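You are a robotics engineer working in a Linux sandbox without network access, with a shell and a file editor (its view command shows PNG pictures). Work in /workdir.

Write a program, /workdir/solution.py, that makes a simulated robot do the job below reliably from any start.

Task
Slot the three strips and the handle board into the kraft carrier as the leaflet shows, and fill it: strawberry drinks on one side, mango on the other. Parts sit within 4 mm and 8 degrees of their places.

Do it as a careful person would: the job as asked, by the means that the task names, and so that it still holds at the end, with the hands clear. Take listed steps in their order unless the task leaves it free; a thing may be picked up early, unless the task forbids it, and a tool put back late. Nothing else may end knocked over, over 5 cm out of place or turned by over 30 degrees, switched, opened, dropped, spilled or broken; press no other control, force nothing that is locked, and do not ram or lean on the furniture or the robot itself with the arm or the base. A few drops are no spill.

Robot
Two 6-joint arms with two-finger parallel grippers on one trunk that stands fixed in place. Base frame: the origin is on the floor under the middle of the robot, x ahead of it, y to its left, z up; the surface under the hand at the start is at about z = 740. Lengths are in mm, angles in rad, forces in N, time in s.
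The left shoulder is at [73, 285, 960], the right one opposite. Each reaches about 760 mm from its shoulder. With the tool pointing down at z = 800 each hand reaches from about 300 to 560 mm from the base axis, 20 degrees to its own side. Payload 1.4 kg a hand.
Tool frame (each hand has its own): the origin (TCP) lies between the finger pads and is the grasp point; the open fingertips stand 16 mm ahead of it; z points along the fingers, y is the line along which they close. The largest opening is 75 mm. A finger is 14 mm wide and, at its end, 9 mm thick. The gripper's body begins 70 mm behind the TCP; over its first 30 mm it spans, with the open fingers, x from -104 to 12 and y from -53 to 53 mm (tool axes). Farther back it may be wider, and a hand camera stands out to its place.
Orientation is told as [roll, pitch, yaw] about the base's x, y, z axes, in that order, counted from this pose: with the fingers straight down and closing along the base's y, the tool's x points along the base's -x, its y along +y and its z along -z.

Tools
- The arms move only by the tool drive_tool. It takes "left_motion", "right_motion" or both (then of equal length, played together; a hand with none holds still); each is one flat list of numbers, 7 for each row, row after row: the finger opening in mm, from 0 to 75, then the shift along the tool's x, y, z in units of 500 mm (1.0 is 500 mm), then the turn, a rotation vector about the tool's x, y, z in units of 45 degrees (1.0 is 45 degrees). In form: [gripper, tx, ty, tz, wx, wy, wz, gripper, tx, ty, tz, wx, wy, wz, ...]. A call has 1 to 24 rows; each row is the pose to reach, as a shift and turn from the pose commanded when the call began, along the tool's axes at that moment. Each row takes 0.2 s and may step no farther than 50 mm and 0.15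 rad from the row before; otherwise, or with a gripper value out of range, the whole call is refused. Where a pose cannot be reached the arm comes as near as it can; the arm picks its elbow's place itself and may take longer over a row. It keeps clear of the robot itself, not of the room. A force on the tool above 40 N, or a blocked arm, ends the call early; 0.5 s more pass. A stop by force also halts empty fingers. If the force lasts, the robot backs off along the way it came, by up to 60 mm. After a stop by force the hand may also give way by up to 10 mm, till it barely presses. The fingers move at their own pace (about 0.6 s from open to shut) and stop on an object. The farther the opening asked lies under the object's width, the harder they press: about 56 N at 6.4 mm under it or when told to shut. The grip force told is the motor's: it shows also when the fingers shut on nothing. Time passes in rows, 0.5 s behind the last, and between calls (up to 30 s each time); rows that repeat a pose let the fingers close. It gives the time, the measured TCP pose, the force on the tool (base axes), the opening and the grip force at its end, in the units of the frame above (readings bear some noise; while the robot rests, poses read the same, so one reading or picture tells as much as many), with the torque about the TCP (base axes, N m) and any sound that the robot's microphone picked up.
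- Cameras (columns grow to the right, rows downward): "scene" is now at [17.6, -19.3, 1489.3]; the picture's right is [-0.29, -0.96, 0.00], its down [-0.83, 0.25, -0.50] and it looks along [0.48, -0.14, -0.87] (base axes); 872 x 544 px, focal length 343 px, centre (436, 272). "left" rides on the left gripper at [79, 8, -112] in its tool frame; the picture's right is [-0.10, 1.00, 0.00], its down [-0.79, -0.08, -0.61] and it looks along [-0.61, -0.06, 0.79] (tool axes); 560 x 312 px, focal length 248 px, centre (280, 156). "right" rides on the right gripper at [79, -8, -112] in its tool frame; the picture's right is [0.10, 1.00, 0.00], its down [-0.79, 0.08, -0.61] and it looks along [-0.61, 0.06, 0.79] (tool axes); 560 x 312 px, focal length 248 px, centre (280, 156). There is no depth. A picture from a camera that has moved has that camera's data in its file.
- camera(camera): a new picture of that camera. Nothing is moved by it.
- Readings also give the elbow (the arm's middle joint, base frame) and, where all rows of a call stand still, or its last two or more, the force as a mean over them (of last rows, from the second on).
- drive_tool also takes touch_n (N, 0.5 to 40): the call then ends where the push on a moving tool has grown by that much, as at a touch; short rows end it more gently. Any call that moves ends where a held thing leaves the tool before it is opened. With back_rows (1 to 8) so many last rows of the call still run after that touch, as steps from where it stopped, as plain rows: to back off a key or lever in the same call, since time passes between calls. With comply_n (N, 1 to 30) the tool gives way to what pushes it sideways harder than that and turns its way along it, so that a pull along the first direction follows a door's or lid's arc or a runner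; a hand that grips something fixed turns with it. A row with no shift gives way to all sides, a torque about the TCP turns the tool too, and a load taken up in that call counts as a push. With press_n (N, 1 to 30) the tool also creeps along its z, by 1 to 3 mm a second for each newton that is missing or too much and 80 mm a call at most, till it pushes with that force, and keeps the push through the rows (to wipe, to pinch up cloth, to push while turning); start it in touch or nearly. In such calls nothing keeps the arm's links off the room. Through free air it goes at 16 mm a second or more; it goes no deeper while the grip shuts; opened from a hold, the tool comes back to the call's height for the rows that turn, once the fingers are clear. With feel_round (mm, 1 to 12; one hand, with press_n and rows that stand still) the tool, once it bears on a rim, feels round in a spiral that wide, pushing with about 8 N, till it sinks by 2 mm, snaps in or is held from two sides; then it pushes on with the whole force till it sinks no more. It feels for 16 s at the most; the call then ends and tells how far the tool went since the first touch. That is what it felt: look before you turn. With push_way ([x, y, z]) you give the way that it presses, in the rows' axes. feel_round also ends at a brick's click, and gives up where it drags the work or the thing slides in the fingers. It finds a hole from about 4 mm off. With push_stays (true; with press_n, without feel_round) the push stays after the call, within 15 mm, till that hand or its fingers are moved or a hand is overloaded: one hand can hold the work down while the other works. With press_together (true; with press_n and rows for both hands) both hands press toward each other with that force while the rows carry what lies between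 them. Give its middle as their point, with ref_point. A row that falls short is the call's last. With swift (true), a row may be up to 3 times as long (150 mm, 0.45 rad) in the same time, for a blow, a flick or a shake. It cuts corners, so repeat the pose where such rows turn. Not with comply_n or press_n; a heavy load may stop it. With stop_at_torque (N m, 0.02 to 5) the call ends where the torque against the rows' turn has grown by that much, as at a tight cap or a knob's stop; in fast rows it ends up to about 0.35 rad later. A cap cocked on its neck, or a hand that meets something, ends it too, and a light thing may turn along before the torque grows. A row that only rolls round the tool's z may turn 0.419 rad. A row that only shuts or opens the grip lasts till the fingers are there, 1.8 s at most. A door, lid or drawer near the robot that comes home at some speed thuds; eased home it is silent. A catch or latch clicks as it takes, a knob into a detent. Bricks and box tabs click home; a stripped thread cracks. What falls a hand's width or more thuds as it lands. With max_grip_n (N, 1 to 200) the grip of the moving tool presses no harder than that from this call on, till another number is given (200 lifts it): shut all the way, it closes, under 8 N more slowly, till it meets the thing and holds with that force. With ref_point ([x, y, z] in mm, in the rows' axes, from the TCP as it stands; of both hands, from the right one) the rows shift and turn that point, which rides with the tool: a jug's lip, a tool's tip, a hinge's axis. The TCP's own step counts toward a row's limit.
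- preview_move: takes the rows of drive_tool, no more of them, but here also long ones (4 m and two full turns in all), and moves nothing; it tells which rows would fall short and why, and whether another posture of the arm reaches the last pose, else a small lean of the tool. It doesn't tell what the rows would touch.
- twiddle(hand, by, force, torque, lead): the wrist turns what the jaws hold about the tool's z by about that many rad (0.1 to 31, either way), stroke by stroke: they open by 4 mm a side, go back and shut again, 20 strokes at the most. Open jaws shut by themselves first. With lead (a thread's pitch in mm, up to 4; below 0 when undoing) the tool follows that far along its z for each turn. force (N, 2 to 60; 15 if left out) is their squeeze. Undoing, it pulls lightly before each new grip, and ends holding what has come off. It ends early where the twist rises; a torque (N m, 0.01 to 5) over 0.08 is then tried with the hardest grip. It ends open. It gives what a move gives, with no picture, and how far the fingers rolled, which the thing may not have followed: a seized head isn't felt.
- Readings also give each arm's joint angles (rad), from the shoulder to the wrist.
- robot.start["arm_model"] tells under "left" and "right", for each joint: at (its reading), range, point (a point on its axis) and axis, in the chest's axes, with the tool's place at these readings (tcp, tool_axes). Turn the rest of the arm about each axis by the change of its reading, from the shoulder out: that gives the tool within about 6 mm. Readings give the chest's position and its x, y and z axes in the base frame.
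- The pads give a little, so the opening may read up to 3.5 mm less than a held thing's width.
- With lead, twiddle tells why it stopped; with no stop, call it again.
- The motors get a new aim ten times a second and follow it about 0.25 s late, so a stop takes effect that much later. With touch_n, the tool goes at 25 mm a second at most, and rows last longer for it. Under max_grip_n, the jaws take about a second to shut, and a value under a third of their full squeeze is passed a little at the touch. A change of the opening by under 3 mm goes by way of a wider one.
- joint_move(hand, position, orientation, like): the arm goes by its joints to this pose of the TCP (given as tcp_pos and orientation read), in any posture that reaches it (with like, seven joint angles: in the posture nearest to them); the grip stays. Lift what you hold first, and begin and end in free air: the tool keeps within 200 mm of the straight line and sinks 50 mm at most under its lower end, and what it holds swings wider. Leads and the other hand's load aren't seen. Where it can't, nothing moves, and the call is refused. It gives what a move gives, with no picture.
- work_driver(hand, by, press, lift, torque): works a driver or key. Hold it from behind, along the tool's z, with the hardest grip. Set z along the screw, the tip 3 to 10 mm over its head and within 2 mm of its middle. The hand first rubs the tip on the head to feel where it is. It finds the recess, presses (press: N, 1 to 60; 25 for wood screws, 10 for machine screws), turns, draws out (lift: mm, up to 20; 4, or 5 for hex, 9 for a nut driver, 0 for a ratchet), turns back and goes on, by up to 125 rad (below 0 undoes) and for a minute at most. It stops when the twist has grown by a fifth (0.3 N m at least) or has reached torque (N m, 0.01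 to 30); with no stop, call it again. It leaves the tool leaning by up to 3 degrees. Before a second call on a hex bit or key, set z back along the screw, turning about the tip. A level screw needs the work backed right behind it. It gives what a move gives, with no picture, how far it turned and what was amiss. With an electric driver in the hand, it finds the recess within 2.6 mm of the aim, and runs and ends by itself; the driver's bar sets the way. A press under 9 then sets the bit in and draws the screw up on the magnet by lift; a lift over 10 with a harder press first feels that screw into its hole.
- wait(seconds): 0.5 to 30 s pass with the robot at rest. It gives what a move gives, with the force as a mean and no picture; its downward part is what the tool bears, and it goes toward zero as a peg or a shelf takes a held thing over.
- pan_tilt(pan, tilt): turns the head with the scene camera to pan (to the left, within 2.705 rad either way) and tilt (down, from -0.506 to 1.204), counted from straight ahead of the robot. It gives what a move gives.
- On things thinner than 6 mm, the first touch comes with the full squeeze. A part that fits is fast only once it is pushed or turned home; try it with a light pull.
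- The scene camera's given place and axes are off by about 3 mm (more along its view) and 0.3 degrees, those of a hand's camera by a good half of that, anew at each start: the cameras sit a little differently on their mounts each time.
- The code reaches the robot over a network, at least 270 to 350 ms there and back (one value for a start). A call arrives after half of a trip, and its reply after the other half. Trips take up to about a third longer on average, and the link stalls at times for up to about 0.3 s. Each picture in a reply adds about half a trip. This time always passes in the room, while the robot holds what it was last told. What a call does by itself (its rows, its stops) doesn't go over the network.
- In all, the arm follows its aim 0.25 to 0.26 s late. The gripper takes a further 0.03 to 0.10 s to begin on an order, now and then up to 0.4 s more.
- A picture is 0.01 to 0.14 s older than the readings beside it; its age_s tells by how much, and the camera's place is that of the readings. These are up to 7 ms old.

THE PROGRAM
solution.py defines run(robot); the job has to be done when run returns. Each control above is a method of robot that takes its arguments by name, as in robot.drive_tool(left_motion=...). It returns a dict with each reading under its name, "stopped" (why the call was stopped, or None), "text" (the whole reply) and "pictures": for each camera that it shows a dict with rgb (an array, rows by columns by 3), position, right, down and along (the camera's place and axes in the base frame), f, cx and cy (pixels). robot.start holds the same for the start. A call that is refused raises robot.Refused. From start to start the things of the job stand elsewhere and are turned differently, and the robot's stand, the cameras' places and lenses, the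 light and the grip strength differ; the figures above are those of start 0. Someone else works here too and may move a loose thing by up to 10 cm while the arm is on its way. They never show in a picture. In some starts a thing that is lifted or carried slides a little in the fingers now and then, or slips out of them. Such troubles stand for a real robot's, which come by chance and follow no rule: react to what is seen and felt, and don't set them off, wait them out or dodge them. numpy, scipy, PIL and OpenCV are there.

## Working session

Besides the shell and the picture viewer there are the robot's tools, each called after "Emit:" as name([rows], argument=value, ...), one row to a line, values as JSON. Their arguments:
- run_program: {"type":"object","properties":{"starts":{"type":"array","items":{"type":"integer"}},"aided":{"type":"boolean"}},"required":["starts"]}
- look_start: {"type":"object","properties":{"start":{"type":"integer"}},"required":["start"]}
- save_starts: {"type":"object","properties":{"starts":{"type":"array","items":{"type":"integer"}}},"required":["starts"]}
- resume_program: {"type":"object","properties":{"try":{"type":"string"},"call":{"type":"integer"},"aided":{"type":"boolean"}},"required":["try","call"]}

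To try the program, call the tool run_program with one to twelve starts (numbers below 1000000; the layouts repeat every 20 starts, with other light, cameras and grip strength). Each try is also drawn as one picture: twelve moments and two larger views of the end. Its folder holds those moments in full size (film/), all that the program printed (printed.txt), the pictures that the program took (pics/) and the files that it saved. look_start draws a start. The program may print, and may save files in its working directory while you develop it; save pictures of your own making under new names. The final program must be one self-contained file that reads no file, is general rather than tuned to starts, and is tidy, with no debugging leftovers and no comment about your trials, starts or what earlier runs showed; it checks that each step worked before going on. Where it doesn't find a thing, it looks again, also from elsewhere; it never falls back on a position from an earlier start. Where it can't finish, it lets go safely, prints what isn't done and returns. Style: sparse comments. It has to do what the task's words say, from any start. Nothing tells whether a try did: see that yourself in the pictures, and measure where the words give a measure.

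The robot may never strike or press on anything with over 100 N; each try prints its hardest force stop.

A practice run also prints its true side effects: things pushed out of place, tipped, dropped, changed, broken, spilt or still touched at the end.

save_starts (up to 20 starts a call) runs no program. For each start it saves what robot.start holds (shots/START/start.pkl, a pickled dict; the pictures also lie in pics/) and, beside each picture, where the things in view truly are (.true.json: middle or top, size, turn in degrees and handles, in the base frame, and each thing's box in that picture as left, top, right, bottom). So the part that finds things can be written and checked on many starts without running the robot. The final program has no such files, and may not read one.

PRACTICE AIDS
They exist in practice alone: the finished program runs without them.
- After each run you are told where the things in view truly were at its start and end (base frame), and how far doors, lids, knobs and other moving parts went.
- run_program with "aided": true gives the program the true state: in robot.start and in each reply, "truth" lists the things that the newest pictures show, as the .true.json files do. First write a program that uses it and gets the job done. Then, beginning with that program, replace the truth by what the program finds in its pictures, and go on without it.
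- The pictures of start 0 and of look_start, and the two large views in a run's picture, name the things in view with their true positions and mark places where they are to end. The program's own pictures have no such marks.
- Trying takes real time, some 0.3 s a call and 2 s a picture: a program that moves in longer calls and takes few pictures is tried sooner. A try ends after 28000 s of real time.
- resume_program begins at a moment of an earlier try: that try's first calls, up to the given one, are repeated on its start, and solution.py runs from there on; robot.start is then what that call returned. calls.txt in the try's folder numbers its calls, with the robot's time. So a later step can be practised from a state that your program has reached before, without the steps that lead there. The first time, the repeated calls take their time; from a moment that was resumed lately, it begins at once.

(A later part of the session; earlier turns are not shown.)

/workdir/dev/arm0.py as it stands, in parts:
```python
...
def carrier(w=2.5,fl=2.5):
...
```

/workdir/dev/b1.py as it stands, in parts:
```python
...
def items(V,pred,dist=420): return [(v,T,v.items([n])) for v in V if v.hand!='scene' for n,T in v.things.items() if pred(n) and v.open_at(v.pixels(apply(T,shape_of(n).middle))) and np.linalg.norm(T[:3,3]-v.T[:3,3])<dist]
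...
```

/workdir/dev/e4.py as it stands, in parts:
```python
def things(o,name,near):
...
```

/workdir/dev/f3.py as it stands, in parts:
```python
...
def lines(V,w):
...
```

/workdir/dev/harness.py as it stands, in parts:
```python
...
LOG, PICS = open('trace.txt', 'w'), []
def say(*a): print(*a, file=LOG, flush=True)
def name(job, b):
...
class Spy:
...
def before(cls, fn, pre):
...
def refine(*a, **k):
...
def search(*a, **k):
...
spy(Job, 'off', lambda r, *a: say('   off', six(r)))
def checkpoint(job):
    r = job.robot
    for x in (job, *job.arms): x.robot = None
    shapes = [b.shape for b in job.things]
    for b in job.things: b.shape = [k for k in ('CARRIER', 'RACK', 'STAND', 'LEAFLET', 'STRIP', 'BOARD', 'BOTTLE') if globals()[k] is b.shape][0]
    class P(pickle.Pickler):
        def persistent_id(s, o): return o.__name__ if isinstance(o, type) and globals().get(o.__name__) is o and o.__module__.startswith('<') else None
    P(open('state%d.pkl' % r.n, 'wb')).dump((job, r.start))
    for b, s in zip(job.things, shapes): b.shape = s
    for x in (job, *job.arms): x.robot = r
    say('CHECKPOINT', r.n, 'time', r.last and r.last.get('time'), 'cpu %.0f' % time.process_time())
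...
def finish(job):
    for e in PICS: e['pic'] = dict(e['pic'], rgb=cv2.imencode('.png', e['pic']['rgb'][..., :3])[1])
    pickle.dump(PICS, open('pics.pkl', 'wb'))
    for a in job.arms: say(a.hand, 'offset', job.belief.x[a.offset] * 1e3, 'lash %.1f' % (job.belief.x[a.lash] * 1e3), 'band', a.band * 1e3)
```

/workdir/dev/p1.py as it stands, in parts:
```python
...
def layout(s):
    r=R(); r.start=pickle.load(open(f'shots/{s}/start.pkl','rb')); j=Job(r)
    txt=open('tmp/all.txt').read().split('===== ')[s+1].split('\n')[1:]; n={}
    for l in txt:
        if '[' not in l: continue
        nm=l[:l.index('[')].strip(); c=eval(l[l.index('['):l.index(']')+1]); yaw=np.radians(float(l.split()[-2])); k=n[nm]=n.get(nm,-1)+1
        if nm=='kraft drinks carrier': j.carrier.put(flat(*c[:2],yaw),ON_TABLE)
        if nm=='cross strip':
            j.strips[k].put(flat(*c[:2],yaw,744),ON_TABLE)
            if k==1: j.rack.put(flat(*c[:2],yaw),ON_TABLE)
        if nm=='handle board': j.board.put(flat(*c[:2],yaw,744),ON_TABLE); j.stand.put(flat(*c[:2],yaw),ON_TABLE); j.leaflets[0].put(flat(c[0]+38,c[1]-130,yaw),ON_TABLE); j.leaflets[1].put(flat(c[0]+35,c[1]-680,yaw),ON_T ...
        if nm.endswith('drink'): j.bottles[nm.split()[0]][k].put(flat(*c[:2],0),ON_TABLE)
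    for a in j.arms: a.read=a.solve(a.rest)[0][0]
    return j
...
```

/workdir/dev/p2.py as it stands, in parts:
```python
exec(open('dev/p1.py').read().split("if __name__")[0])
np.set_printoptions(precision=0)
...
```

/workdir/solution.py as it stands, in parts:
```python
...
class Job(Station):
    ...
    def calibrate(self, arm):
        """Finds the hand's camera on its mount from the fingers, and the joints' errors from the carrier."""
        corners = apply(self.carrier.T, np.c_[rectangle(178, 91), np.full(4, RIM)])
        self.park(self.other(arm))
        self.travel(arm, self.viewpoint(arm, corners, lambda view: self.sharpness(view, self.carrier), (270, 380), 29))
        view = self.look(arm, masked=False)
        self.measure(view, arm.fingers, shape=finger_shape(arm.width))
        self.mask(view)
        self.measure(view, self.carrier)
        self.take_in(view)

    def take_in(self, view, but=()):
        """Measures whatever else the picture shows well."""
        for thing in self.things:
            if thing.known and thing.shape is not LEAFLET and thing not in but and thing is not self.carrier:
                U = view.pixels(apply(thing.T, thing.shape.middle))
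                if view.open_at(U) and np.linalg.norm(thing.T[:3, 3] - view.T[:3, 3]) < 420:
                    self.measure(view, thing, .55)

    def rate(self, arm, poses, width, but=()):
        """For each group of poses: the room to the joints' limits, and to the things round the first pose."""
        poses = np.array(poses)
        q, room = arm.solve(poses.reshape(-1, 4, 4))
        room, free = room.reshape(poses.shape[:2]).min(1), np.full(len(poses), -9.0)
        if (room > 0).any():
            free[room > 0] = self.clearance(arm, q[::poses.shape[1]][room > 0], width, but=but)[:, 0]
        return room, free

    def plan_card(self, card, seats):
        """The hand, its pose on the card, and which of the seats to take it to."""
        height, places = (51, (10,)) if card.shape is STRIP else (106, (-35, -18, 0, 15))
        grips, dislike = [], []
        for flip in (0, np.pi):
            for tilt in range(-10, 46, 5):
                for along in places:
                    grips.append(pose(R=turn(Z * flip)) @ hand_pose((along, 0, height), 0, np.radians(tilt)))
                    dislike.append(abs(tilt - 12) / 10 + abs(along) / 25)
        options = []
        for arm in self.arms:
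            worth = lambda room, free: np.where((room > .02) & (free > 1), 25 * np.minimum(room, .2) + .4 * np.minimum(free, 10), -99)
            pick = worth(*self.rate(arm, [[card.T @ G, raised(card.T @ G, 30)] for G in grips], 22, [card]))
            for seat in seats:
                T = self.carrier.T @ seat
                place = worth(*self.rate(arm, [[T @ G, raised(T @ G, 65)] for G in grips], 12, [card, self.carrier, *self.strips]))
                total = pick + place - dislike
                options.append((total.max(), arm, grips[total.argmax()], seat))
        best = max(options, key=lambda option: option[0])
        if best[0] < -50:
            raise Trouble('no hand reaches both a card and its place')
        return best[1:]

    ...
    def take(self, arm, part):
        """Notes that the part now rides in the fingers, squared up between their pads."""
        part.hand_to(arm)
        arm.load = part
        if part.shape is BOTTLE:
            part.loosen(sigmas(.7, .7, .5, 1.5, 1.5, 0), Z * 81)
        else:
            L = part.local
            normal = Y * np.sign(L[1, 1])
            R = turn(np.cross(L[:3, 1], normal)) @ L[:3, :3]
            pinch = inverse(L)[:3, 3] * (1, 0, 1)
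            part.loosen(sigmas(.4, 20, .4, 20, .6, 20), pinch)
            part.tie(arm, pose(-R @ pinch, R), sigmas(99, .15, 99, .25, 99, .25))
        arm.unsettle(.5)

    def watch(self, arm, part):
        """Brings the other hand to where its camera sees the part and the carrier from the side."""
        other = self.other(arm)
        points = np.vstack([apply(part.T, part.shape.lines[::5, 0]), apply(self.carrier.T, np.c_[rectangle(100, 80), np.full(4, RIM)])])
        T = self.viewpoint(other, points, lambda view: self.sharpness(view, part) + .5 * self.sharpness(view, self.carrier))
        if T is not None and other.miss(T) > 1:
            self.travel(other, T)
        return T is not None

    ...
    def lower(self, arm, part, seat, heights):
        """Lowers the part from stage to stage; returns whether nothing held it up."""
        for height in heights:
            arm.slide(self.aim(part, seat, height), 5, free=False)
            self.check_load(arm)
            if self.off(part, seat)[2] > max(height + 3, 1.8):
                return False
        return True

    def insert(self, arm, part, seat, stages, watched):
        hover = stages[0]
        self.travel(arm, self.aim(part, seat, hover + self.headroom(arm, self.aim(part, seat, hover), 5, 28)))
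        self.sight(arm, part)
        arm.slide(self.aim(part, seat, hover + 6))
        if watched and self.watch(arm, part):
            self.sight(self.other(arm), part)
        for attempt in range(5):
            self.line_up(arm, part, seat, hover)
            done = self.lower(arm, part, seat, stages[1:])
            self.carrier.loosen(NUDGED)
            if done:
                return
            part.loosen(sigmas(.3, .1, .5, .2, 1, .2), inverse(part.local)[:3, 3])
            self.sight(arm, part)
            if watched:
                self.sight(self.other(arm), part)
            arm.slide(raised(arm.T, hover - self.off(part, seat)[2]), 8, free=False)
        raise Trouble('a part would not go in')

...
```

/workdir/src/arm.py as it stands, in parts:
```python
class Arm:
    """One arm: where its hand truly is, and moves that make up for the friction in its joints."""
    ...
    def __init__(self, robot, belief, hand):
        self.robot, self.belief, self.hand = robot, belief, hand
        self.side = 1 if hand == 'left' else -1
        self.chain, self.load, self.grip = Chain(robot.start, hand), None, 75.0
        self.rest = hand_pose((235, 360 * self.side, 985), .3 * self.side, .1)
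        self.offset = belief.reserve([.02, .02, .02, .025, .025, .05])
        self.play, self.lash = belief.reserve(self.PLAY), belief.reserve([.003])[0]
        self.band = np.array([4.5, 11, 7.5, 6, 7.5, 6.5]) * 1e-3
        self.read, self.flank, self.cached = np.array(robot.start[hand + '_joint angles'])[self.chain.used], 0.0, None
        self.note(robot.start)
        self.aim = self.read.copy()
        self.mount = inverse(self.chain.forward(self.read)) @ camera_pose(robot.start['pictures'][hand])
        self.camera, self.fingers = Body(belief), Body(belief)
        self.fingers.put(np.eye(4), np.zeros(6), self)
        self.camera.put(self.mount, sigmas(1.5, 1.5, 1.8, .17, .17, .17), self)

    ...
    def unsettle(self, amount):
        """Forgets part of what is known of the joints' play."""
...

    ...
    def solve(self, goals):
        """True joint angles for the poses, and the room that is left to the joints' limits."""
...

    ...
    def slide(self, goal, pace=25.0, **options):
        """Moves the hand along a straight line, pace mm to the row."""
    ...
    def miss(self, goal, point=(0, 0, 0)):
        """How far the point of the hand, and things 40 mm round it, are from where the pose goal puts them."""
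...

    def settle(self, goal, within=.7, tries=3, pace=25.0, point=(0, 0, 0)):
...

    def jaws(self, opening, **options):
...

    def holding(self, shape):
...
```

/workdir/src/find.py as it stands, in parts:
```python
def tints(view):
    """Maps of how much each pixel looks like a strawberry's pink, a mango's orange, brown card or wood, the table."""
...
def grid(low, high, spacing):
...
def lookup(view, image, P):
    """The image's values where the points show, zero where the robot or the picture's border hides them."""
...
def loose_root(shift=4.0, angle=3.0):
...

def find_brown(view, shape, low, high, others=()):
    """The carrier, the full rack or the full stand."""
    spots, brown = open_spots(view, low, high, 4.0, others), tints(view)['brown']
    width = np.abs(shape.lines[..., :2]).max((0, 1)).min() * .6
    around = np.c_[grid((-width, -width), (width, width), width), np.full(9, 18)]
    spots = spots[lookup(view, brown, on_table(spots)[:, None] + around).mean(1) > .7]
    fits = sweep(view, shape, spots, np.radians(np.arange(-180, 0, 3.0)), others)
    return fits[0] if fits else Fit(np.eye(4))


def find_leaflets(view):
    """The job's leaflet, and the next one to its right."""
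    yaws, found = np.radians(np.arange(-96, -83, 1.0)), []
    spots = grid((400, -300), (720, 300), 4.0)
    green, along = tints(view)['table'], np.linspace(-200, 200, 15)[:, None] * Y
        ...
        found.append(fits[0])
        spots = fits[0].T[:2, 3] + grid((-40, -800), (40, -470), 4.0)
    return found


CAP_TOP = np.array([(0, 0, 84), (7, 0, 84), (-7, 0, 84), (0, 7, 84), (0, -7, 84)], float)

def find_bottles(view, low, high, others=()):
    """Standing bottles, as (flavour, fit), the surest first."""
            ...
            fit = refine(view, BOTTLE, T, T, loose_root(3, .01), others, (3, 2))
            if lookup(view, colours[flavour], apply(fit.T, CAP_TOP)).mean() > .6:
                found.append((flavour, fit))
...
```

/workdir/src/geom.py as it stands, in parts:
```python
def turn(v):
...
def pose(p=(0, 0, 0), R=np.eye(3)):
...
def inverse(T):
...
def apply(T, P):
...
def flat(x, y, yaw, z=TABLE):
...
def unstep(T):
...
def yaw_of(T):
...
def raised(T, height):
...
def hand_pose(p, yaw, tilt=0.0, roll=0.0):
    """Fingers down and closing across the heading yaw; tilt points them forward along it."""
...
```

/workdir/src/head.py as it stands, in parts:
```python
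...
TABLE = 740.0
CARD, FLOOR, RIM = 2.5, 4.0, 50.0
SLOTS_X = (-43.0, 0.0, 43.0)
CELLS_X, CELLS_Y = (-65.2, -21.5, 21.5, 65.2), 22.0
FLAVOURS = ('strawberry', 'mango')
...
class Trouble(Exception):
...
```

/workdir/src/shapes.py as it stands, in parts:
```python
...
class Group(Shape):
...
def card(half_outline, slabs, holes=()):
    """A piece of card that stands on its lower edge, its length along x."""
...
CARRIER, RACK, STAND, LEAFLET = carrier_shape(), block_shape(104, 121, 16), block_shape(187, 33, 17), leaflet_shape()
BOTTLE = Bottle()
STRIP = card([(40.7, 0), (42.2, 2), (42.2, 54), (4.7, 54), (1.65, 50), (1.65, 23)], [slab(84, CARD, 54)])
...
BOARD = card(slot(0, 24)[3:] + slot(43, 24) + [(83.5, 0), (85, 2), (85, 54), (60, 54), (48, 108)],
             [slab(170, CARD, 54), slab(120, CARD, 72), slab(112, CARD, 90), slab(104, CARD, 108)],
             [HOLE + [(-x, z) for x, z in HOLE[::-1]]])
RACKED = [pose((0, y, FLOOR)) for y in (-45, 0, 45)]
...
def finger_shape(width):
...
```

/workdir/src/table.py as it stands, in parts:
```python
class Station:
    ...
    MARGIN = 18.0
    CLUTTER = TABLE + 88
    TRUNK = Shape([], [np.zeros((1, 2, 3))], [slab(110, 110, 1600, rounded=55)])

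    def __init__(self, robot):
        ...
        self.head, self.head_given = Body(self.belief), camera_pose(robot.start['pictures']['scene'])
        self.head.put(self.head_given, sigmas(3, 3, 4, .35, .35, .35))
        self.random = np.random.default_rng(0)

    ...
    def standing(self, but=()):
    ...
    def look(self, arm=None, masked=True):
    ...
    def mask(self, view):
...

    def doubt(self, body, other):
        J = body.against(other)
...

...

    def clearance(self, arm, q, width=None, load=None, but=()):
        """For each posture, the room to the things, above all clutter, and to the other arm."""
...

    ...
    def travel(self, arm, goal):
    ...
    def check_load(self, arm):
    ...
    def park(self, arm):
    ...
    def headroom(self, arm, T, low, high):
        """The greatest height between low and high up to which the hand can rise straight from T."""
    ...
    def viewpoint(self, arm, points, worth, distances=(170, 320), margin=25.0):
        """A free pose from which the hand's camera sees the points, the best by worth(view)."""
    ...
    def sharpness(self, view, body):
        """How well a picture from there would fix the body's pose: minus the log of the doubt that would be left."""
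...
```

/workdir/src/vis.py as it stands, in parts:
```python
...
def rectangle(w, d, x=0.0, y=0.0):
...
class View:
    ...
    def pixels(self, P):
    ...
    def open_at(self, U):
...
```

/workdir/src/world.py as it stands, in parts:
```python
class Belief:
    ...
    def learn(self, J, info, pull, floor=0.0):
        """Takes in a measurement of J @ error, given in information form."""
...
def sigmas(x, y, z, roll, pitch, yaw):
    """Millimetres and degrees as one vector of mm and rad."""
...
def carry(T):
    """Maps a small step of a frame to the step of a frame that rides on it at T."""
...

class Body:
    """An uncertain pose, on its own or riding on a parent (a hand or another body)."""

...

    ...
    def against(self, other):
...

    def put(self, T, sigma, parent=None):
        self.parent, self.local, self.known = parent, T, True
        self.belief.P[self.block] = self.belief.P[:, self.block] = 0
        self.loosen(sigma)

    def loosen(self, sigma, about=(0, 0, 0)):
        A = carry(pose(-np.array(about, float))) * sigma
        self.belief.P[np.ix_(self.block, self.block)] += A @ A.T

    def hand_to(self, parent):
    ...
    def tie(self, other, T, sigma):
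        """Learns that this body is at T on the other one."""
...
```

View /workdir/tmp/a.png

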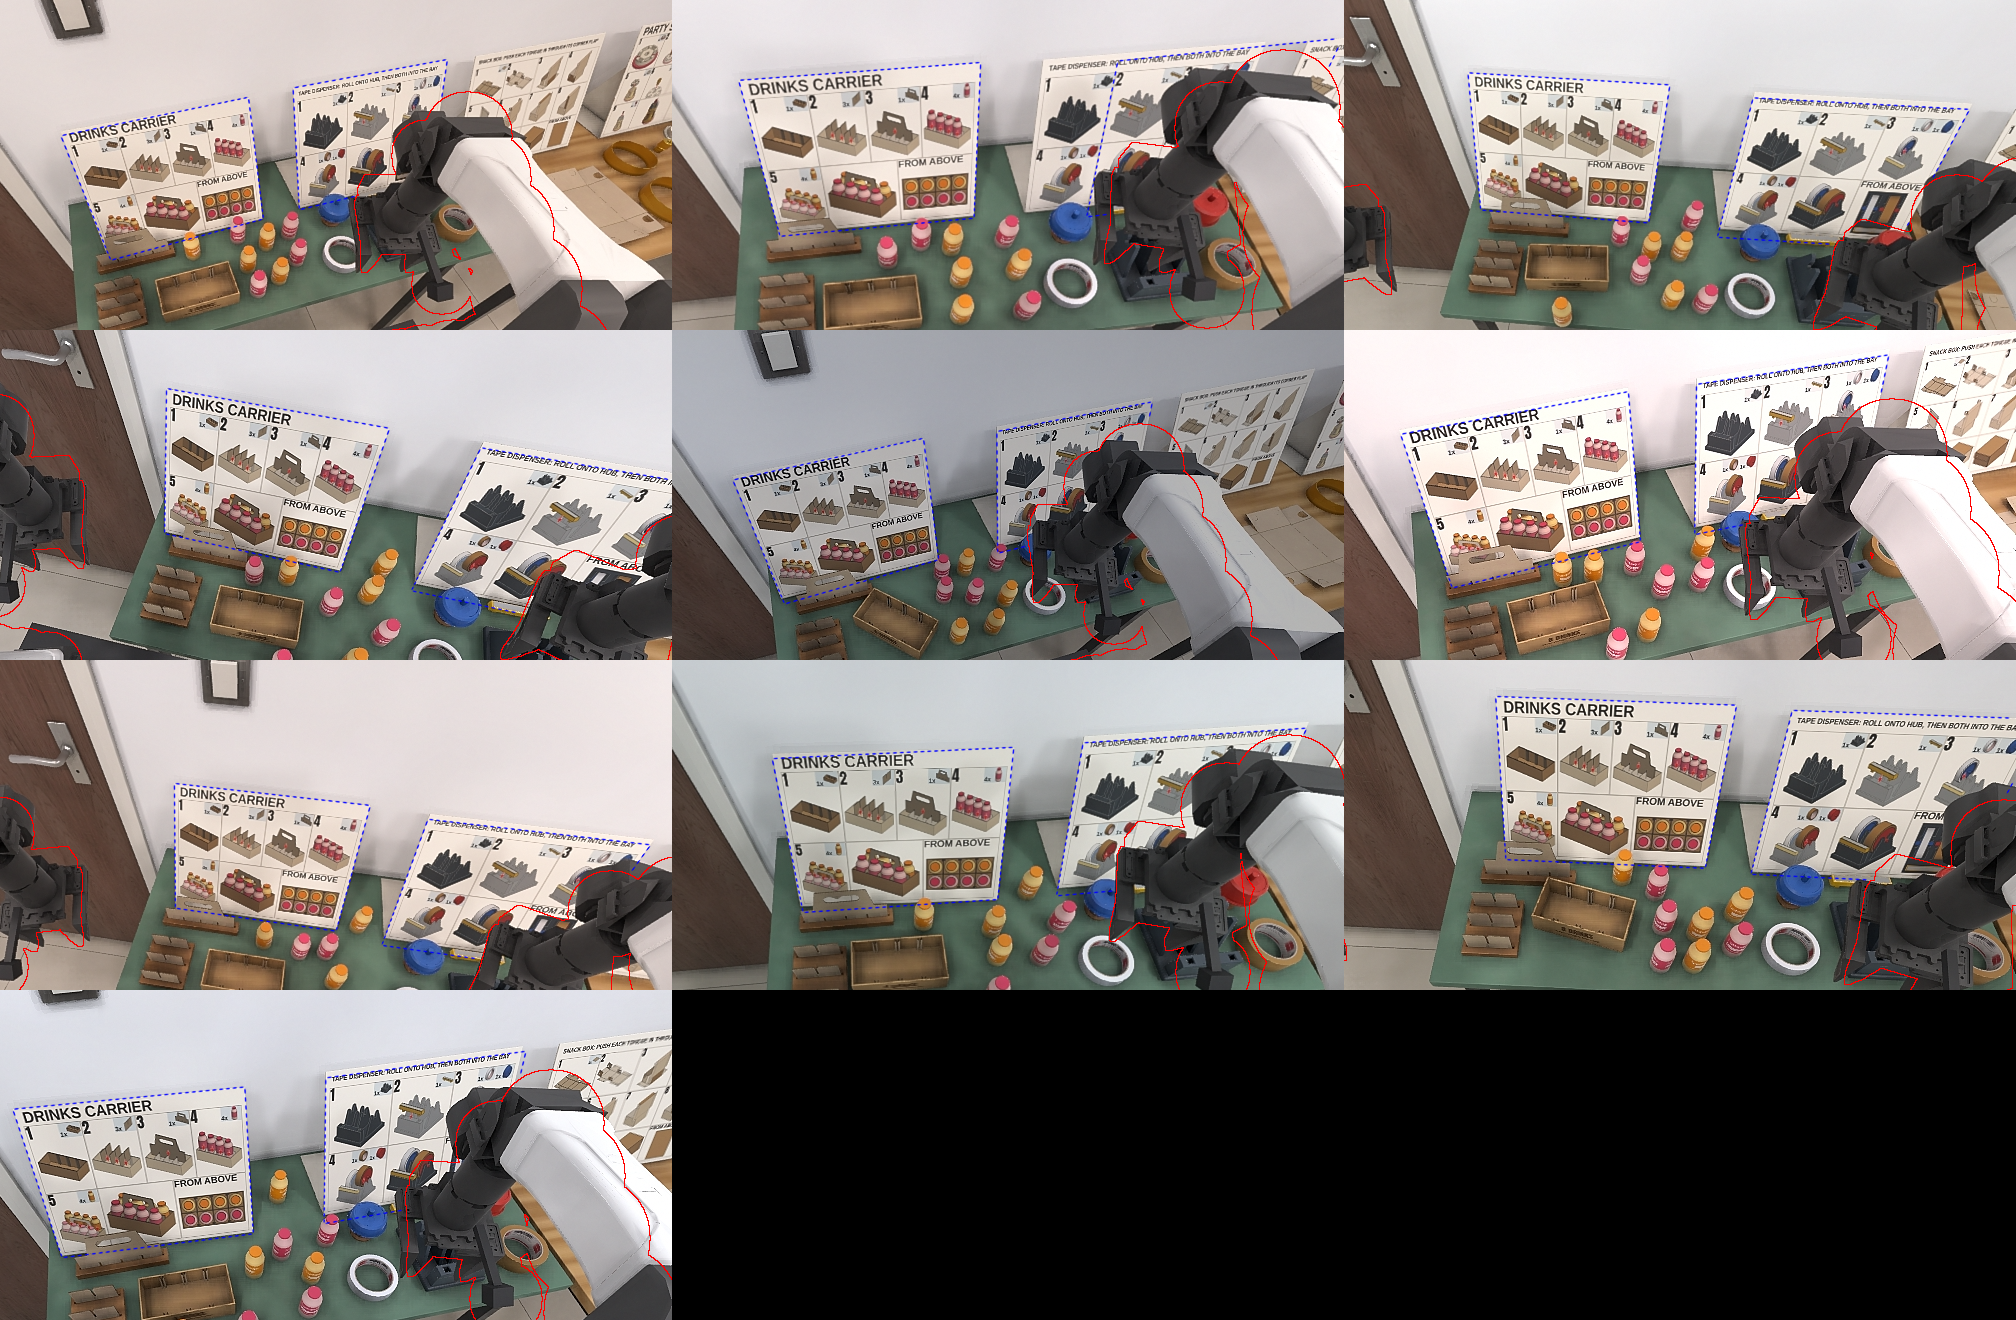

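```bash
cd /workdir; cp -r src old/src_a; python - <<'E'
s=open('src/find.py').read()
s=s.replace("grid((-40, -800), (40, -470), 4.0)","grid((-40, -620), (40, -470), 4.0)")
s=s.replace('''def find_brown(view, shape, low, high, others=()):
    """The carrier, the full rack or the full stand."""''','''def find_brown(view, shape, low, high, yaw, others=()):
    """The carrier, the rack or the stand, with what stands in it; yaw is a guess, good to a quarter turn."""''')
s=s.replace("np.radians(np.arange(-180, 0, 3.0)), others)","yaw + np.radians(np.arange(-90, 90, 3.0)), others)")
s=s.replace('''def find_bottles(view, low, high, others=()):''','''def capped(view, colour, T):
    return lookup(view, colour, apply(T, CAP_TOP)).mean() > .6


def find_bottles(view, low, high, others=()):''')
s=s.replace("if lookup(view, colours[flavour], apply(fit.T, CAP_TOP)).mean() > .6:","if capped(view, colours[flavour], fit.T):")
open('src/find.py','w').write(s)

s=open('src/arm.py').read()
s=s.replace("hand_pose((235, 360 * self.side, 985), .3 * self.side, .1)","hand_pose((235, 410 * self.side, 985), .4 * self.side, .1)")
open('src/arm.py','w').write(s)

s=open('src/world.py').read()
s=s.replace('''    def loosen(self, sigma, about=(0, 0, 0)):
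        A = carry(pose(-np.array(about, float))) * sigma
        self.belief.P[np.ix_(self.block, self.block)] += A @ A.T
''','''    def loosen(self, spread):
        self.belief.P[np.ix_(self.block, self.block)] += spread
''')
s=s.replace("        self.loosen(sigma)\n","        self.loosen(spread)\n").replace("def put(self, T, sigma, parent=None)","def put(self, T, spread, parent=None)")
s=s.replace('''class Body:''','''def spread_of(*sizes, about=np.eye(4)):
    """The covariance of a pose that is unsure by so many mm and degrees along and round the axes of about."""
    A = carry(inverse(about)) * sigmas(*sizes)
    return A @ A.T


class Body:''')
open('src/world.py','w').write(s)
s=open('src/arm.py').read()
s=s.replace("self.fingers.put(np.eye(4), np.zeros(6), self)","self.fingers.put(np.eye(4), 0, self)").replace("self.camera.put(self.mount, sigmas(","self.camera.put(self.mount, spread_of(")
open('src/arm.py','w').write(s)

s=open('src/table.py').read()
s=s.replace("self.head.put(self.head_given, sigmas(","self.head.put(self.head_given, spread_of(")
a=s.index("    def doubt("); b=s.index("    def clearance(")
s=s[:a]+'''    def whole(self, body):
        """The shape of a body together with what stands in it, and these things."""
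        inside = [thing for thing in self.things if thing.known and thing.parent is body]
        return Group([(body.shape, np.eye(4))] + [(thing.shape, thing.local) for thing in inside]), [body] + inside

    def fit(self, view, body, shape, but, extra=0.0):
        """The best fit within what is believed of the body's pose (plus extra), and whether it took a search."""
        view.T, J = view.camera.T, body.against(view.camera)
        S = J @ self.belief.P @ J.T + extra
        root = np.linalg.cholesky(S + spread_of(.2, .2, .2, .1, .1, .1))
        spread = np.diag(carry(pose(shape.middle)) @ S @ carry(pose(shape.middle)).T)
        distance = np.linalg.norm(apply(body.T, shape.middle) - view.T[:3, 3])
        blur = view.f / distance * np.sqrt(spread[:3].sum() / 2 + shape.radius ** 2 * spread[3:].sum() / 6)
        if blur < 2.2:
            return refine(view, shape, body.T, body.T, root, self.standing(but)), False
        return search(view, shape, body.T, root, self.standing(but), int(min(3 * blur + 3, 48))), True

    def measure(self, view, body, need=.45, jolt=None, shape=None, but=()):
        """Fits the body to the picture and learns from it; returns whether it was seen.

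        jolt is the covariance of a sudden shift, which is believed only where the picture speaks clearly for it.
        """
        shape, but = shape or body.shape, [body, *but]
        fit, rough = self.fit(view, body, shape, but)
        if jolt is not None and fit.share < .85:
            wide = self.fit(view, body, shape, but, jolt)[0]
            if wide.score > fit.score + 2 + .06 * wide.count and wide.share > need + .1:
                body.loosen(jolt)
                fit, rough = wide, True
        if fit.share < need or fit.count < 10:
            return False
        middle = pose(shape.middle)
        if rough:
            self.belief.learn(body.against(view.camera), fit.info, fit.pull, spread_of(1, 1, 1, .5, .5, .5, about=middle))
            fit, rough = self.fit(view, body, shape, but)
        if fit.share >= need:
            far = max(1, np.linalg.norm(apply(body.T, shape.middle) - view.T[:3, 3]) / 250)
            floor = spread_of(.15, .15, .2, .15, .15, .1, about=middle) * far ** 2
            self.belief.learn(body.against(view.camera), fit.info, fit.pull, floor)
        view.T = view.camera.T
        return True

'''+s[b:]
s=s.replace("CLUTTER = TABLE + 88","CLUTTER = TABLE + 105")
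open('src/table.py','w').write(s)
E
cat > src/job.py <<'E'


ON_TABLE, UPRIGHT = spread_of(8, 8, .2, .1, .1, 4), spread_of(8, 8, .2, .1, .1, .01)
NUDGED, SHOVED = spread_of(1, 1, 0, 0, 0, .6), spread_of(12, 12, 0, 0, 0, 5)
NEAR, FAR = (150, -560), (720, 400)
TILTS, SWINGS = np.radians(np.arange(-7, 50, 7)), np.radians(np.arange(-105, 106, 15))
STAGES = {STRIP: (50, 40, 32, 12, -2), BOARD: (58, 40, 30, 20, 10, -2), BOTTLE: (59, 48, 38, 20, -1)}


def cap_grip(tilt):
    """The hand's pose on a bottle's cap, with the fingertips just clear of its shoulder."""
    overlap = max((7.2 - 7 * abs(np.sin(tilt))) / np.cos(tilt), 3)
    return hand_pose((0, 0, 81.7), 0, tilt) @ pose((1, 0, overlap - 14.5))


def worth(room, free):
    return np.where((room > .02) & (free > 1), 25 * np.minimum(room, .2) + .4 * np.minimum(free, 10), -99)


class Job(Station):
    def __init__(self, robot):
        super().__init__(robot)
        self.carrier, self.rack, self.stand = self.thing(CARRIER), self.thing(RACK), self.thing(STAND)
        self.leaflets = [self.thing(LEAFLET) for _ in range(2)]
        self.strips, self.board = [self.thing(STRIP) for _ in range(3)], self.thing(BOARD)
        self.bottles = {flavour: [self.thing(BOTTLE) for _ in range(4)] for flavour in FLAVOURS}
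        for strip, T in zip(self.strips, RACKED):
            strip.put(T, spread_of(1.5, .3, .2, 1.5, .2, .3), self.rack)
        self.board.put(pose(Z * FLOOR), spread_of(1.5, .3, .2, 1.5, .2, .2), self.stand)
        self.seats, self.calibrated, self.near_side = {}, [], None

    def set_down(self, body, fit):
        body.put(flat(*fit.T[:2, 3], yaw_of(fit.T)), UPRIGHT if body.shape is BOTTLE else ON_TABLE)

    def survey(self):
        """Finds everything that stands on the table in a picture from the head."""
        for arm in self.arms:
            self.park(arm)
        view = self.look()
        if not self.leaflets[0].known:
            for leaflet, fit in zip(self.leaflets, find_leaflets(view)):
                self.set_down(leaflet, fit)
        for body in (self.carrier, self.rack, self.stand):
            self.find_holder(view, body)
        self.find_drinks(view)

    def find_holder(self, view, body):
        shape, parts = self.whole(body)
        others = [other for other in self.standing(parts) if other[0] is not BOTTLE]
        if not body.known:
            self.set_down(body, find_brown(view, shape, NEAR, FAR, -np.pi / 2, others))
        else:
            there = body.T[:2, 3]
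            fit = find_brown(view, shape, there - 130, there + 130, yaw_of(body.T), others)
            if fit.score > refine(view, shape, body.T, body.T, loose_root(), others, (3, 2)).score + 3:
                self.set_down(body, fit)
            else:
                body.loosen(NUDGED * 4)
        if not self.measure(view, body, .4, shape=shape, but=parts):
            body.known = False
            raise Trouble('the carrier, the rack or the stand is not to be seen')

    def find_drinks(self, view):
        colours = tints(view)
        loose = {flavour: [b for b in bottles if b.parent is None] for flavour, bottles in self.bottles.items()}
        for flavour, bottles in loose.items():
            for bottle in bottles:
                bottle.known = bottle.known and capped(view, colours[flavour], bottle.T) and self.measure(view, bottle, .55)
        found = find_bottles(view, NEAR, FAR, self.standing())
        for flavour, bottles in loose.items():
            fits = [fit for kind, fit in found if kind == flavour and fit.share > .58]
            for bottle, fit in zip([b for b in bottles if not b.known], fits):
                self.set_down(bottle, fit)
                self.measure(view, bottle)

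    def calibrate(self, arm):
        """Finds the hand's camera on its mount from the fingers, and the joints' errors from the carrier."""
        corners = apply(self.carrier.T, np.c_[rectangle(178, 91), np.full(4, RIM)])
        self.park(self.other(arm))
        self.travel(arm, self.viewpoint(arm, corners, lambda view: self.sharpness(view, self.carrier), (270, 380), 29))
        view = self.look(arm, masked=False)
        self.measure(view, arm.fingers, shape=finger_shape(arm.width))
        self.mask(view)
        self.see_carrier(view)
        self.take_in(view)
        self.calibrated.append(arm)

    def see_carrier(self, view):
        shape, parts = self.whole(self.carrier)
        if not self.measure(view, self.carrier, .55, SHOVED, shape, parts):
            raise Trouble('the carrier is not where it was')

    def take_in(self, view, but=()):
        """Measures whatever else the picture shows well."""
        for thing in self.things:
            if thing.known and thing.shape is not LEAFLET and thing not in but and thing is not self.carrier:
                U = view.pixels(apply(thing.T, thing.shape.middle))
                if view.open_at(U) and np.linalg.norm(thing.T[:3, 3] - view.T[:3, 3]) < 400:
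                    self.measure(view, thing, .65)

    def rate(self, arm, poses, width, but=()):
        """For each group of poses: the room to the joints' limits, and to the things round the first pose."""
        poses = np.array(poses)
        q, room = arm.solve(poses.reshape(-1, 4, 4))
        room, free = room.reshape(poses.shape[:2]).min(1), np.full(len(poses), -9.0)
        if (room > 0).any():
            free[room > 0] = self.clearance(arm, q[::poses.shape[1]][room > 0], width, but=but)[:, 0]
        return room, free

    def plan_card(self, card, seats):
        """The hand, its pose on the card, and which of the seats to take it to."""
        height, places = (51, (10,)) if card.shape is STRIP else (106, (-35, -18, 0, 15))
        grips, dislike = [], []
        for flip in (0, np.pi):
            for tilt in range(-10, 46, 5):
                for along in places:
                    grips.append(pose(R=turn(Z * flip)) @ hand_pose((along, 0, height), 0, np.radians(tilt)))
                    dislike.append(abs(tilt - 12) / 10 + abs(along) / 25)
        options = []
        for arm in self.arms:
            pick = worth(*self.rate(arm, [[card.T @ G, raised(card.T @ G, 30)] for G in grips], 22, [card]))
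            for seat in seats:
                T = self.carrier.T @ seat
                place = worth(*self.rate(arm, [[T @ G, raised(T @ G, 65)] for G in grips], 12, [card, self.carrier, *self.strips]))
                total = pick + place - dislike
                options.append((total.max(), arm, grips[total.argmax()], seat))
        best = max(options, key=lambda option: option[0])
        if best[0] < -50:
            raise Trouble('no hand reaches both a card and its place')
        return best[1:]

    def cap_grips(self, T, rise, width, but):
        """For each hand and tilt, how good the best heading is for holding a bottle at T, and that grip."""
        worths, best = [], []
        for arm in self.arms:
            bearing = np.arctan2(*(T[:3, 3] - arm.chain.points[0])[1::-1]) - yaw_of(T)
            grips = np.array([[pose(R=turn(Z * (bearing + a))) @ cap_grip(tilt) for a in SWINGS] for tilt in TILTS])
            poses = T @ grips.reshape(-1, 4, 4)
            value = worth(*self.rate(arm, np.stack([poses, raised(poses, rise)], 1), width, but))
            value = value.reshape(len(TILTS), -1) - .5 * np.abs(SWINGS) - np.abs(TILTS - .25)[:, None] * 2
            worths.append(value.max(1))
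            best.append(grips[np.arange(len(TILTS)), value.argmax(1)])
        return np.concatenate(worths), np.concatenate(best)

    def plan_bottle(self, flavour):
        """The next bottle of this flavour, the hand, its pose on the bottle, and the seat."""
        if self.near_side is None:
            self.near_side = -1 if self.carrier.T[0, 1] > 0 else 1
        side = self.near_side * (1 if flavour == FLAVOURS[0] else -1)
        taken = [self.seats[b][:3, 3] for b in self.bottles[flavour] if self.seated(b)]
        cells = [pose((x, side * CELLS_Y, FLOOR)) for x in CELLS_X if all(abs(x - p[0]) > 9 for p in taken)]
        bottles = [b for b in self.bottles[flavour] if b.known and not self.seated(b)]
        if not bottles:
            raise Trouble(f'a {flavour} drink is not to be seen')
        picks = [self.cap_grips(b.T, 50, 42, [b]) for b in bottles]
        places = [self.cap_grips(self.carrier.T @ cell, 70, 34, []) for cell in cells]
        total = np.array([[pick[0] + place[0] for place in places] for pick in picks])
        pairs = zip(*linear_sum_assignment(-total.max(2)))
        i, j = max(pairs, key=lambda pair: total[pair].max())
        k = total[i, j].argmax()
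        if total[i, j, k] < -50:
            raise Trouble('no hand reaches both a bottle and its place')
        grip = picks[i][1][k]
        return bottles[i], self.arms[k // len(TILTS)], grip, cells[j] @ places[j][1][k] @ inverse(grip)

    def pick(self, arm, part, grip):
        holder = part.parent
        arm.grip = 42.0 if part.shape is BOTTLE else 22.0
        self.travel(arm, raised(part.T @ grip, self.headroom(arm, part.T @ grip, 30, 55)))
        for height in (16, 0):
            view = self.look(arm)
            if holder:
                shape, parts = self.whole(holder)
                seen = self.measure(view, holder, .55, SHOVED, shape, parts)
            else:
                seen = self.measure(view, part, .55, spread_of(12, 12, 0, 0, 0, 0))
            if not seen:
                raise Trouble('a part is not where it was')
            self.take_in(view, [holder or part])
            arm.settle(raised(part.T @ grip, height), 1.2)
        arm.jaws(0)
        if not arm.holding(part.shape):
            raise Trouble('the fingers missed a part')
        self.take(arm, part)
        arm.slide(raised(arm.T, self.headroom(arm, arm.T, 25, 75)), 12)
        self.check_load(arm)
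        self.see_load(self.look(arm), part)

    def take(self, arm, part):
        """Notes that the part now rides in the fingers, squared up between their pads."""
        part.hand_to(arm)
        arm.load, L = part, part.local
        if part.shape is BOTTLE:
            part.loosen(spread_of(1, 1, .5, 1.5, 1.5, 0, about=pose(Z * 81)))
        else:
            normal = Y * np.sign(L[1, 1])
            R = turn(np.cross(L[:3, 1], normal)) @ L[:3, :3]
            pinch = inverse(L)[:3, 3] * (1, 0, 1)
            part.loosen(spread_of(.4, 20, .4, 20, .6, 20, about=pose(pinch)))
            part.tie(arm, pose(-R @ pinch, R), sigmas(99, .15, 99, .25, 99, .25))
        arm.unsettle(.5)

    def see_load(self, view, part):
        if not self.measure(view, part, .45, spread_of(3, .2, 3, .5, 6, .5, about=inverse(part.local) @ pose(Z * 8))):
            raise Trouble('the part in the fingers is not as it should be')

    def watch(self, arm, part):
        """Brings the other hand to where its camera sees the part and the carrier from the side."""
        other = self.other(arm)
        points = np.vstack([apply(part.T, part.shape.lines[::5, 0]), apply(self.carrier.T, np.c_[rectangle(100, 80), np.full(4, RIM)])])
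        T = self.viewpoint(other, points, lambda view: self.sharpness(view, part) + .5 * self.sharpness(view, self.carrier))
        if T is not None and other.miss(T) > 1:
            self.travel(other, T)
        return T is not None

    def sight(self, arm, part):
        view = self.look(arm)
        self.see_carrier(view)
        self.see_load(view, part)

    def aim(self, part, seat, height, aside=0.0):
        return self.carrier.T @ pose((0, aside * np.sign(seat[1, 3]), height)) @ seat @ inverse(part.local)

    def off(self, part, seat):
        return unstep(inverse(self.carrier.T @ seat) @ part.T)

    def seated(self, part):
        if part.parent is not self.carrier:
            return False
        d = self.off(part, self.seats[part])
        return np.linalg.norm(d[:3]) < 3.5 and np.linalg.norm(d[3:]) < np.radians(6)

    def line_up(self, arm, part, seat, height):
        within = 1.1 if part.shape is BOTTLE else .7
        for _ in range(4):
            arm.settle(self.aim(part, seat, height), within, point=part.local[:3, 3])
            self.sight(arm, part)
            d = self.off(part, seat)
            if np.abs(d[:2]).max() < within and np.abs(d[3:]).max() < .02 * within:
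                break

    def lower(self, arm, part, seat, heights):
        """Lowers the part from stage to stage; returns whether nothing held it up."""
        for height in heights:
            arm.slide(self.aim(part, seat, height), 5, free=False)
            self.check_load(arm)
            if self.off(part, seat)[2] > max(height + 3, 1.8):
                return False
        return True

    def approach(self, arm, part, seat):
        """The pose over the seat to come to first: high, and clear of what stands in the carrier."""
        hover = STAGES[part.shape][0]
        shifts = np.array([(hover + up, aside) for up in range(6, 60, 8) for aside in ((10, 20, 30) if seat[1, 3] else (0,))])
        poses = np.array([self.aim(part, seat, *shift) for shift in shifts])
        q, room = arm.solve(poses)
        value = np.minimum(self.clearance(arm, q)[:, 0], 16) + shifts @ (.1, -.1) + 100 * np.minimum(room, .06)
        return poses[(value - 99 * (room < 0)).argmax()]

    def insert(self, arm, part, seat):
        hover, *stages = STAGES[part.shape]
        self.travel(arm, self.approach(arm, part, seat))
        self.sight(arm, part)
        arm.slide(self.aim(part, seat, hover + 6, 4), 15)
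        watched = part.shape is not BOTTLE and self.watch(arm, part)
        for attempt in range(5):
            if watched:
                self.sight(self.other(arm), part)
            self.line_up(arm, part, seat, hover)
            done = self.lower(arm, part, seat, stages)
            self.carrier.loosen(NUDGED)
            if done:
                return
            part.loosen(spread_of(.3, .1, .5, .2, 1, .2, about=inverse(part.local)))
            self.sight(arm, part)
            arm.slide(raised(arm.T, hover - self.off(part, seat)[2]), 8, free=False)
        raise Trouble('a part would not go in')

    def release(self, arm, part, seat):
        arm.slide(arm.T, free=False)
        arm.jaws(34 if part.shape is BOTTLE else 14)
        arm.load, self.seats[part] = None, seat
        play = spread_of(.8, .8, .5, 1, 1, .01) if part.shape is BOTTLE else spread_of(.6, .25, 1, .7, .7, .3)
        part.put(seat, play, self.carrier)
        self.carrier.loosen(NUDGED)
        arm.unsettle(.5)
        arm.slide(raised(arm.T, self.headroom(arm, arm.T, 30, 60)), 12)
        view = self.look(arm)
        self.see_carrier(view)
        if not self.measure(view, part, .45, spread_of(1, 1, 8, 2, 3, .01)):
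            raise Trouble('a part is not in its place')

    def move(self, part, arm, grip, seat):
        self.pick(arm, part, grip)
        self.insert(arm, part, seat)
        self.release(arm, part, seat)

    def next_move(self):
        for strip, x in zip(self.strips, SLOTS_X):
            if not self.seated(strip):
                return strip, *self.plan_card(strip, [pose((x, 0, FLOOR), turn(Z * a)) for a in (np.pi / 2, -np.pi / 2)])
        if not self.seated(self.board):
            return self.board, *self.plan_card(self.board, [pose(Z * FLOOR, turn(Z * a)) for a in (0, np.pi)])
        for flavour, bottles in self.bottles.items():
            if not all(map(self.seated, bottles)):
                return self.plan_bottle(flavour)
        return None
E
cat > dev/e7.py <<'E'
before(Job,'next_move',lambda j: checkpoint(j))
before(Job,'move',lambda j,p,a,G,seat: say('==== MOVE',name(j,p),a.hand,p.T[:3,3],'->',seat[:3,3]))
def run(robot):
    job=Job(Spy(robot)); RESUME
    try:
        if not job.calibrated:
            job.survey()
            for arm in job.arms[::-1]: job.calibrate(arm)
        while (m:=job.next_move()): job.move(*m)
        for arm in job.arms: job.park(arm)
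        job.look()
    except Trouble as e:
        print('TROUBLE',e); say('TROUBLE',e); job.look()
    finally: finish(job)
E
sed -i 's/; RESUME//' dev/e7.py
python - <<'E'
s=open('dev/harness.py').read()
s=s.replace("def checkpoint(job):",'''JOINTS=[]
_follow=Arm.follow
def follow(arm,path,free=True,**k):
    x=arm.belief.x; e=dict(hand=arm.hand,read0=arm.read.copy(),aim0=arm.aim.copy(),q0=arm.q,path=np.array(path),off=x[arm.offset]+x[arm.play],lash=x[arm.lash],band=arm.band.copy(),free=free,load=arm.load is not None)
    r=_follow(arm,path,free,**k); e.update(read1=arm.read.copy(),aim1=arm.aim.copy(),sent=arm.sent,q1=arm.q,call=arm.robot.n); JOINTS.append(e); return r
Arm.follow=follow
before(Arm,'send',lambda arm,aims,**k: setattr(arm,'sent',np.array(aims)))
def checkpoint(job):''')
s=s.replace("    pickle.dump(PICS, open('pics.pkl', 'wb'))","    pickle.dump(PICS, open('pics.pkl', 'wb')); pickle.dump(JOINTS, open('joints.pkl', 'wb'))")
s=s.replace("    shapes = [b.shape for b in job.things]","    shapes = [b.shape for b in job.things]")
open('dev/harness.py','w').write(s)
s=open('dev/p1.py').read()
s=s.replace("j.leaflets[1].put(flat(c[0]+35,c[1]-680,yaw),ON_TABLE)","j.leaflets[1].put(flat(c[0]+35,c[1]-680,yaw),ON_TABLE)\n        if nm=='leaflet': j.leaflets[0].put(flat(c[0]-96.5,c[1],yaw),ON_TABLE); j.leaflets[1].put(flat(c[0]-105,c[1]-580,-np.pi/2),ON_TABLE)")
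open('dev/p1.py','w').write(s)
E
python dev/p2.py 12 | head -1; ./mk.sh dev/harness.py dev/e7.py
```

```text
12 [261. -89.] -90 R+14: 18 R+42: 16 R+14: 17 R+42: 16 | R+14: 18 R+35: 15 R +0: 17 R +0: 17  ||  R+14: 17 R +0: 17 R+14: 18 R +0: 17 | R+14: 18 R+42: 15 R+42: 16 R+14: 17 4.0
```

Emit:
run_program(starts=[1], aided=true)

```text
start 1: the program ran to its end; ended at 506 s after 288 calls; force stops 0; side effects: drinks strawberry3 is still touched; picture: runs/011_start1/film.png
truly, at the start (base frame, mm): kraft drinks carrier middle [290.0, 20.0, 765.0], turned -91.0 degrees; cross strip middle [270.0, 185.0, 771.0], turned -90.0 degrees; cross strip middle [315.0, 185.0, 771.0], turned -90.0 degrees; cross strip middle [360.0, 185.0, 771.0], turned -90.0 degrees; handle board middle [437.0, 130.0, 798.0], turned -90.0 degrees; strawberry drink middle [392.0, -19.0, 782.0], turned 147.0 degrees; strawberry drink middle [410.0, -266.0, 782.0], turned 19.0 degrees; strawberry drink middle [249.0, -268.0, 782.0], turned -4.0 degrees; strawberry drink middle [426.0, -92.0, 782.0], turned -103.0 degrees; mango drink middle [257.0, -146.0, 782.0], turned -68.0 degrees; mango drink middle [332.0, -158.0, 782.0], turned -66.0 degrees; mango drink middle [335.0, -273.0, 782.0], turned -16.0 degrees; mango drink middle [406.0, -153.0, 782.0], turned 4.0 degrees; narrow hub middle [415.0, -400.0, 793.0], turned -90.0 degrees; double-sided tape roll middle [295.0, -375.0, 752.0], turned -90.0 degrees; leaflet middle [578.0, -7.0, 873.0], turned -90.0 degrees
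truly, at the end (base frame, mm): kraft drinks carrier middle [293.0, 17.0, 765.0], turned -91.0 degrees; handle board middle [294.0, 17.0, 798.0], turned -92.0 degrees; strawberry drink middle [276.0, 82.0, 786.0], turned 145.0 degrees; strawberry drink middle [272.0, -48.0, 786.0], turned 50.0 degrees; strawberry drink middle [271.0, -5.0, 797.0], turned 58.0 degrees; strawberry drink middle [426.0, -92.0, 782.0], turned -103.0 degrees; mango drink middle [257.0, -146.0, 782.0], turned -68.0 degrees; mango drink middle [332.0, -158.0, 782.0], turned -66.0 degrees; mango drink middle [335.0, -273.0, 782.0], turned -16.0 degrees; mango drink middle [406.0, -153.0, 782.0], turned 4.0 degrees; double-sided tape roll middle [295.0, -375.0, 752.0], turned -90.0 degrees; narrow hub middle [415.0, -400.0, 793.0], turned -90.0 degrees; tape dispenser middle [324.0, -540.0, 785.0], turned -90.0 degrees; leaflet middle [578.0, -7.0, 873.0], turned -90.0 degrees; tape rest bar middle [452.0, -540.0, 753.0], turned -90.0 degrees; wide hub middle [415.0, -680.0, 799.0], turned -90.0 degrees
call 286 stopped: None
TROUBLE the carrier is not where it was
```

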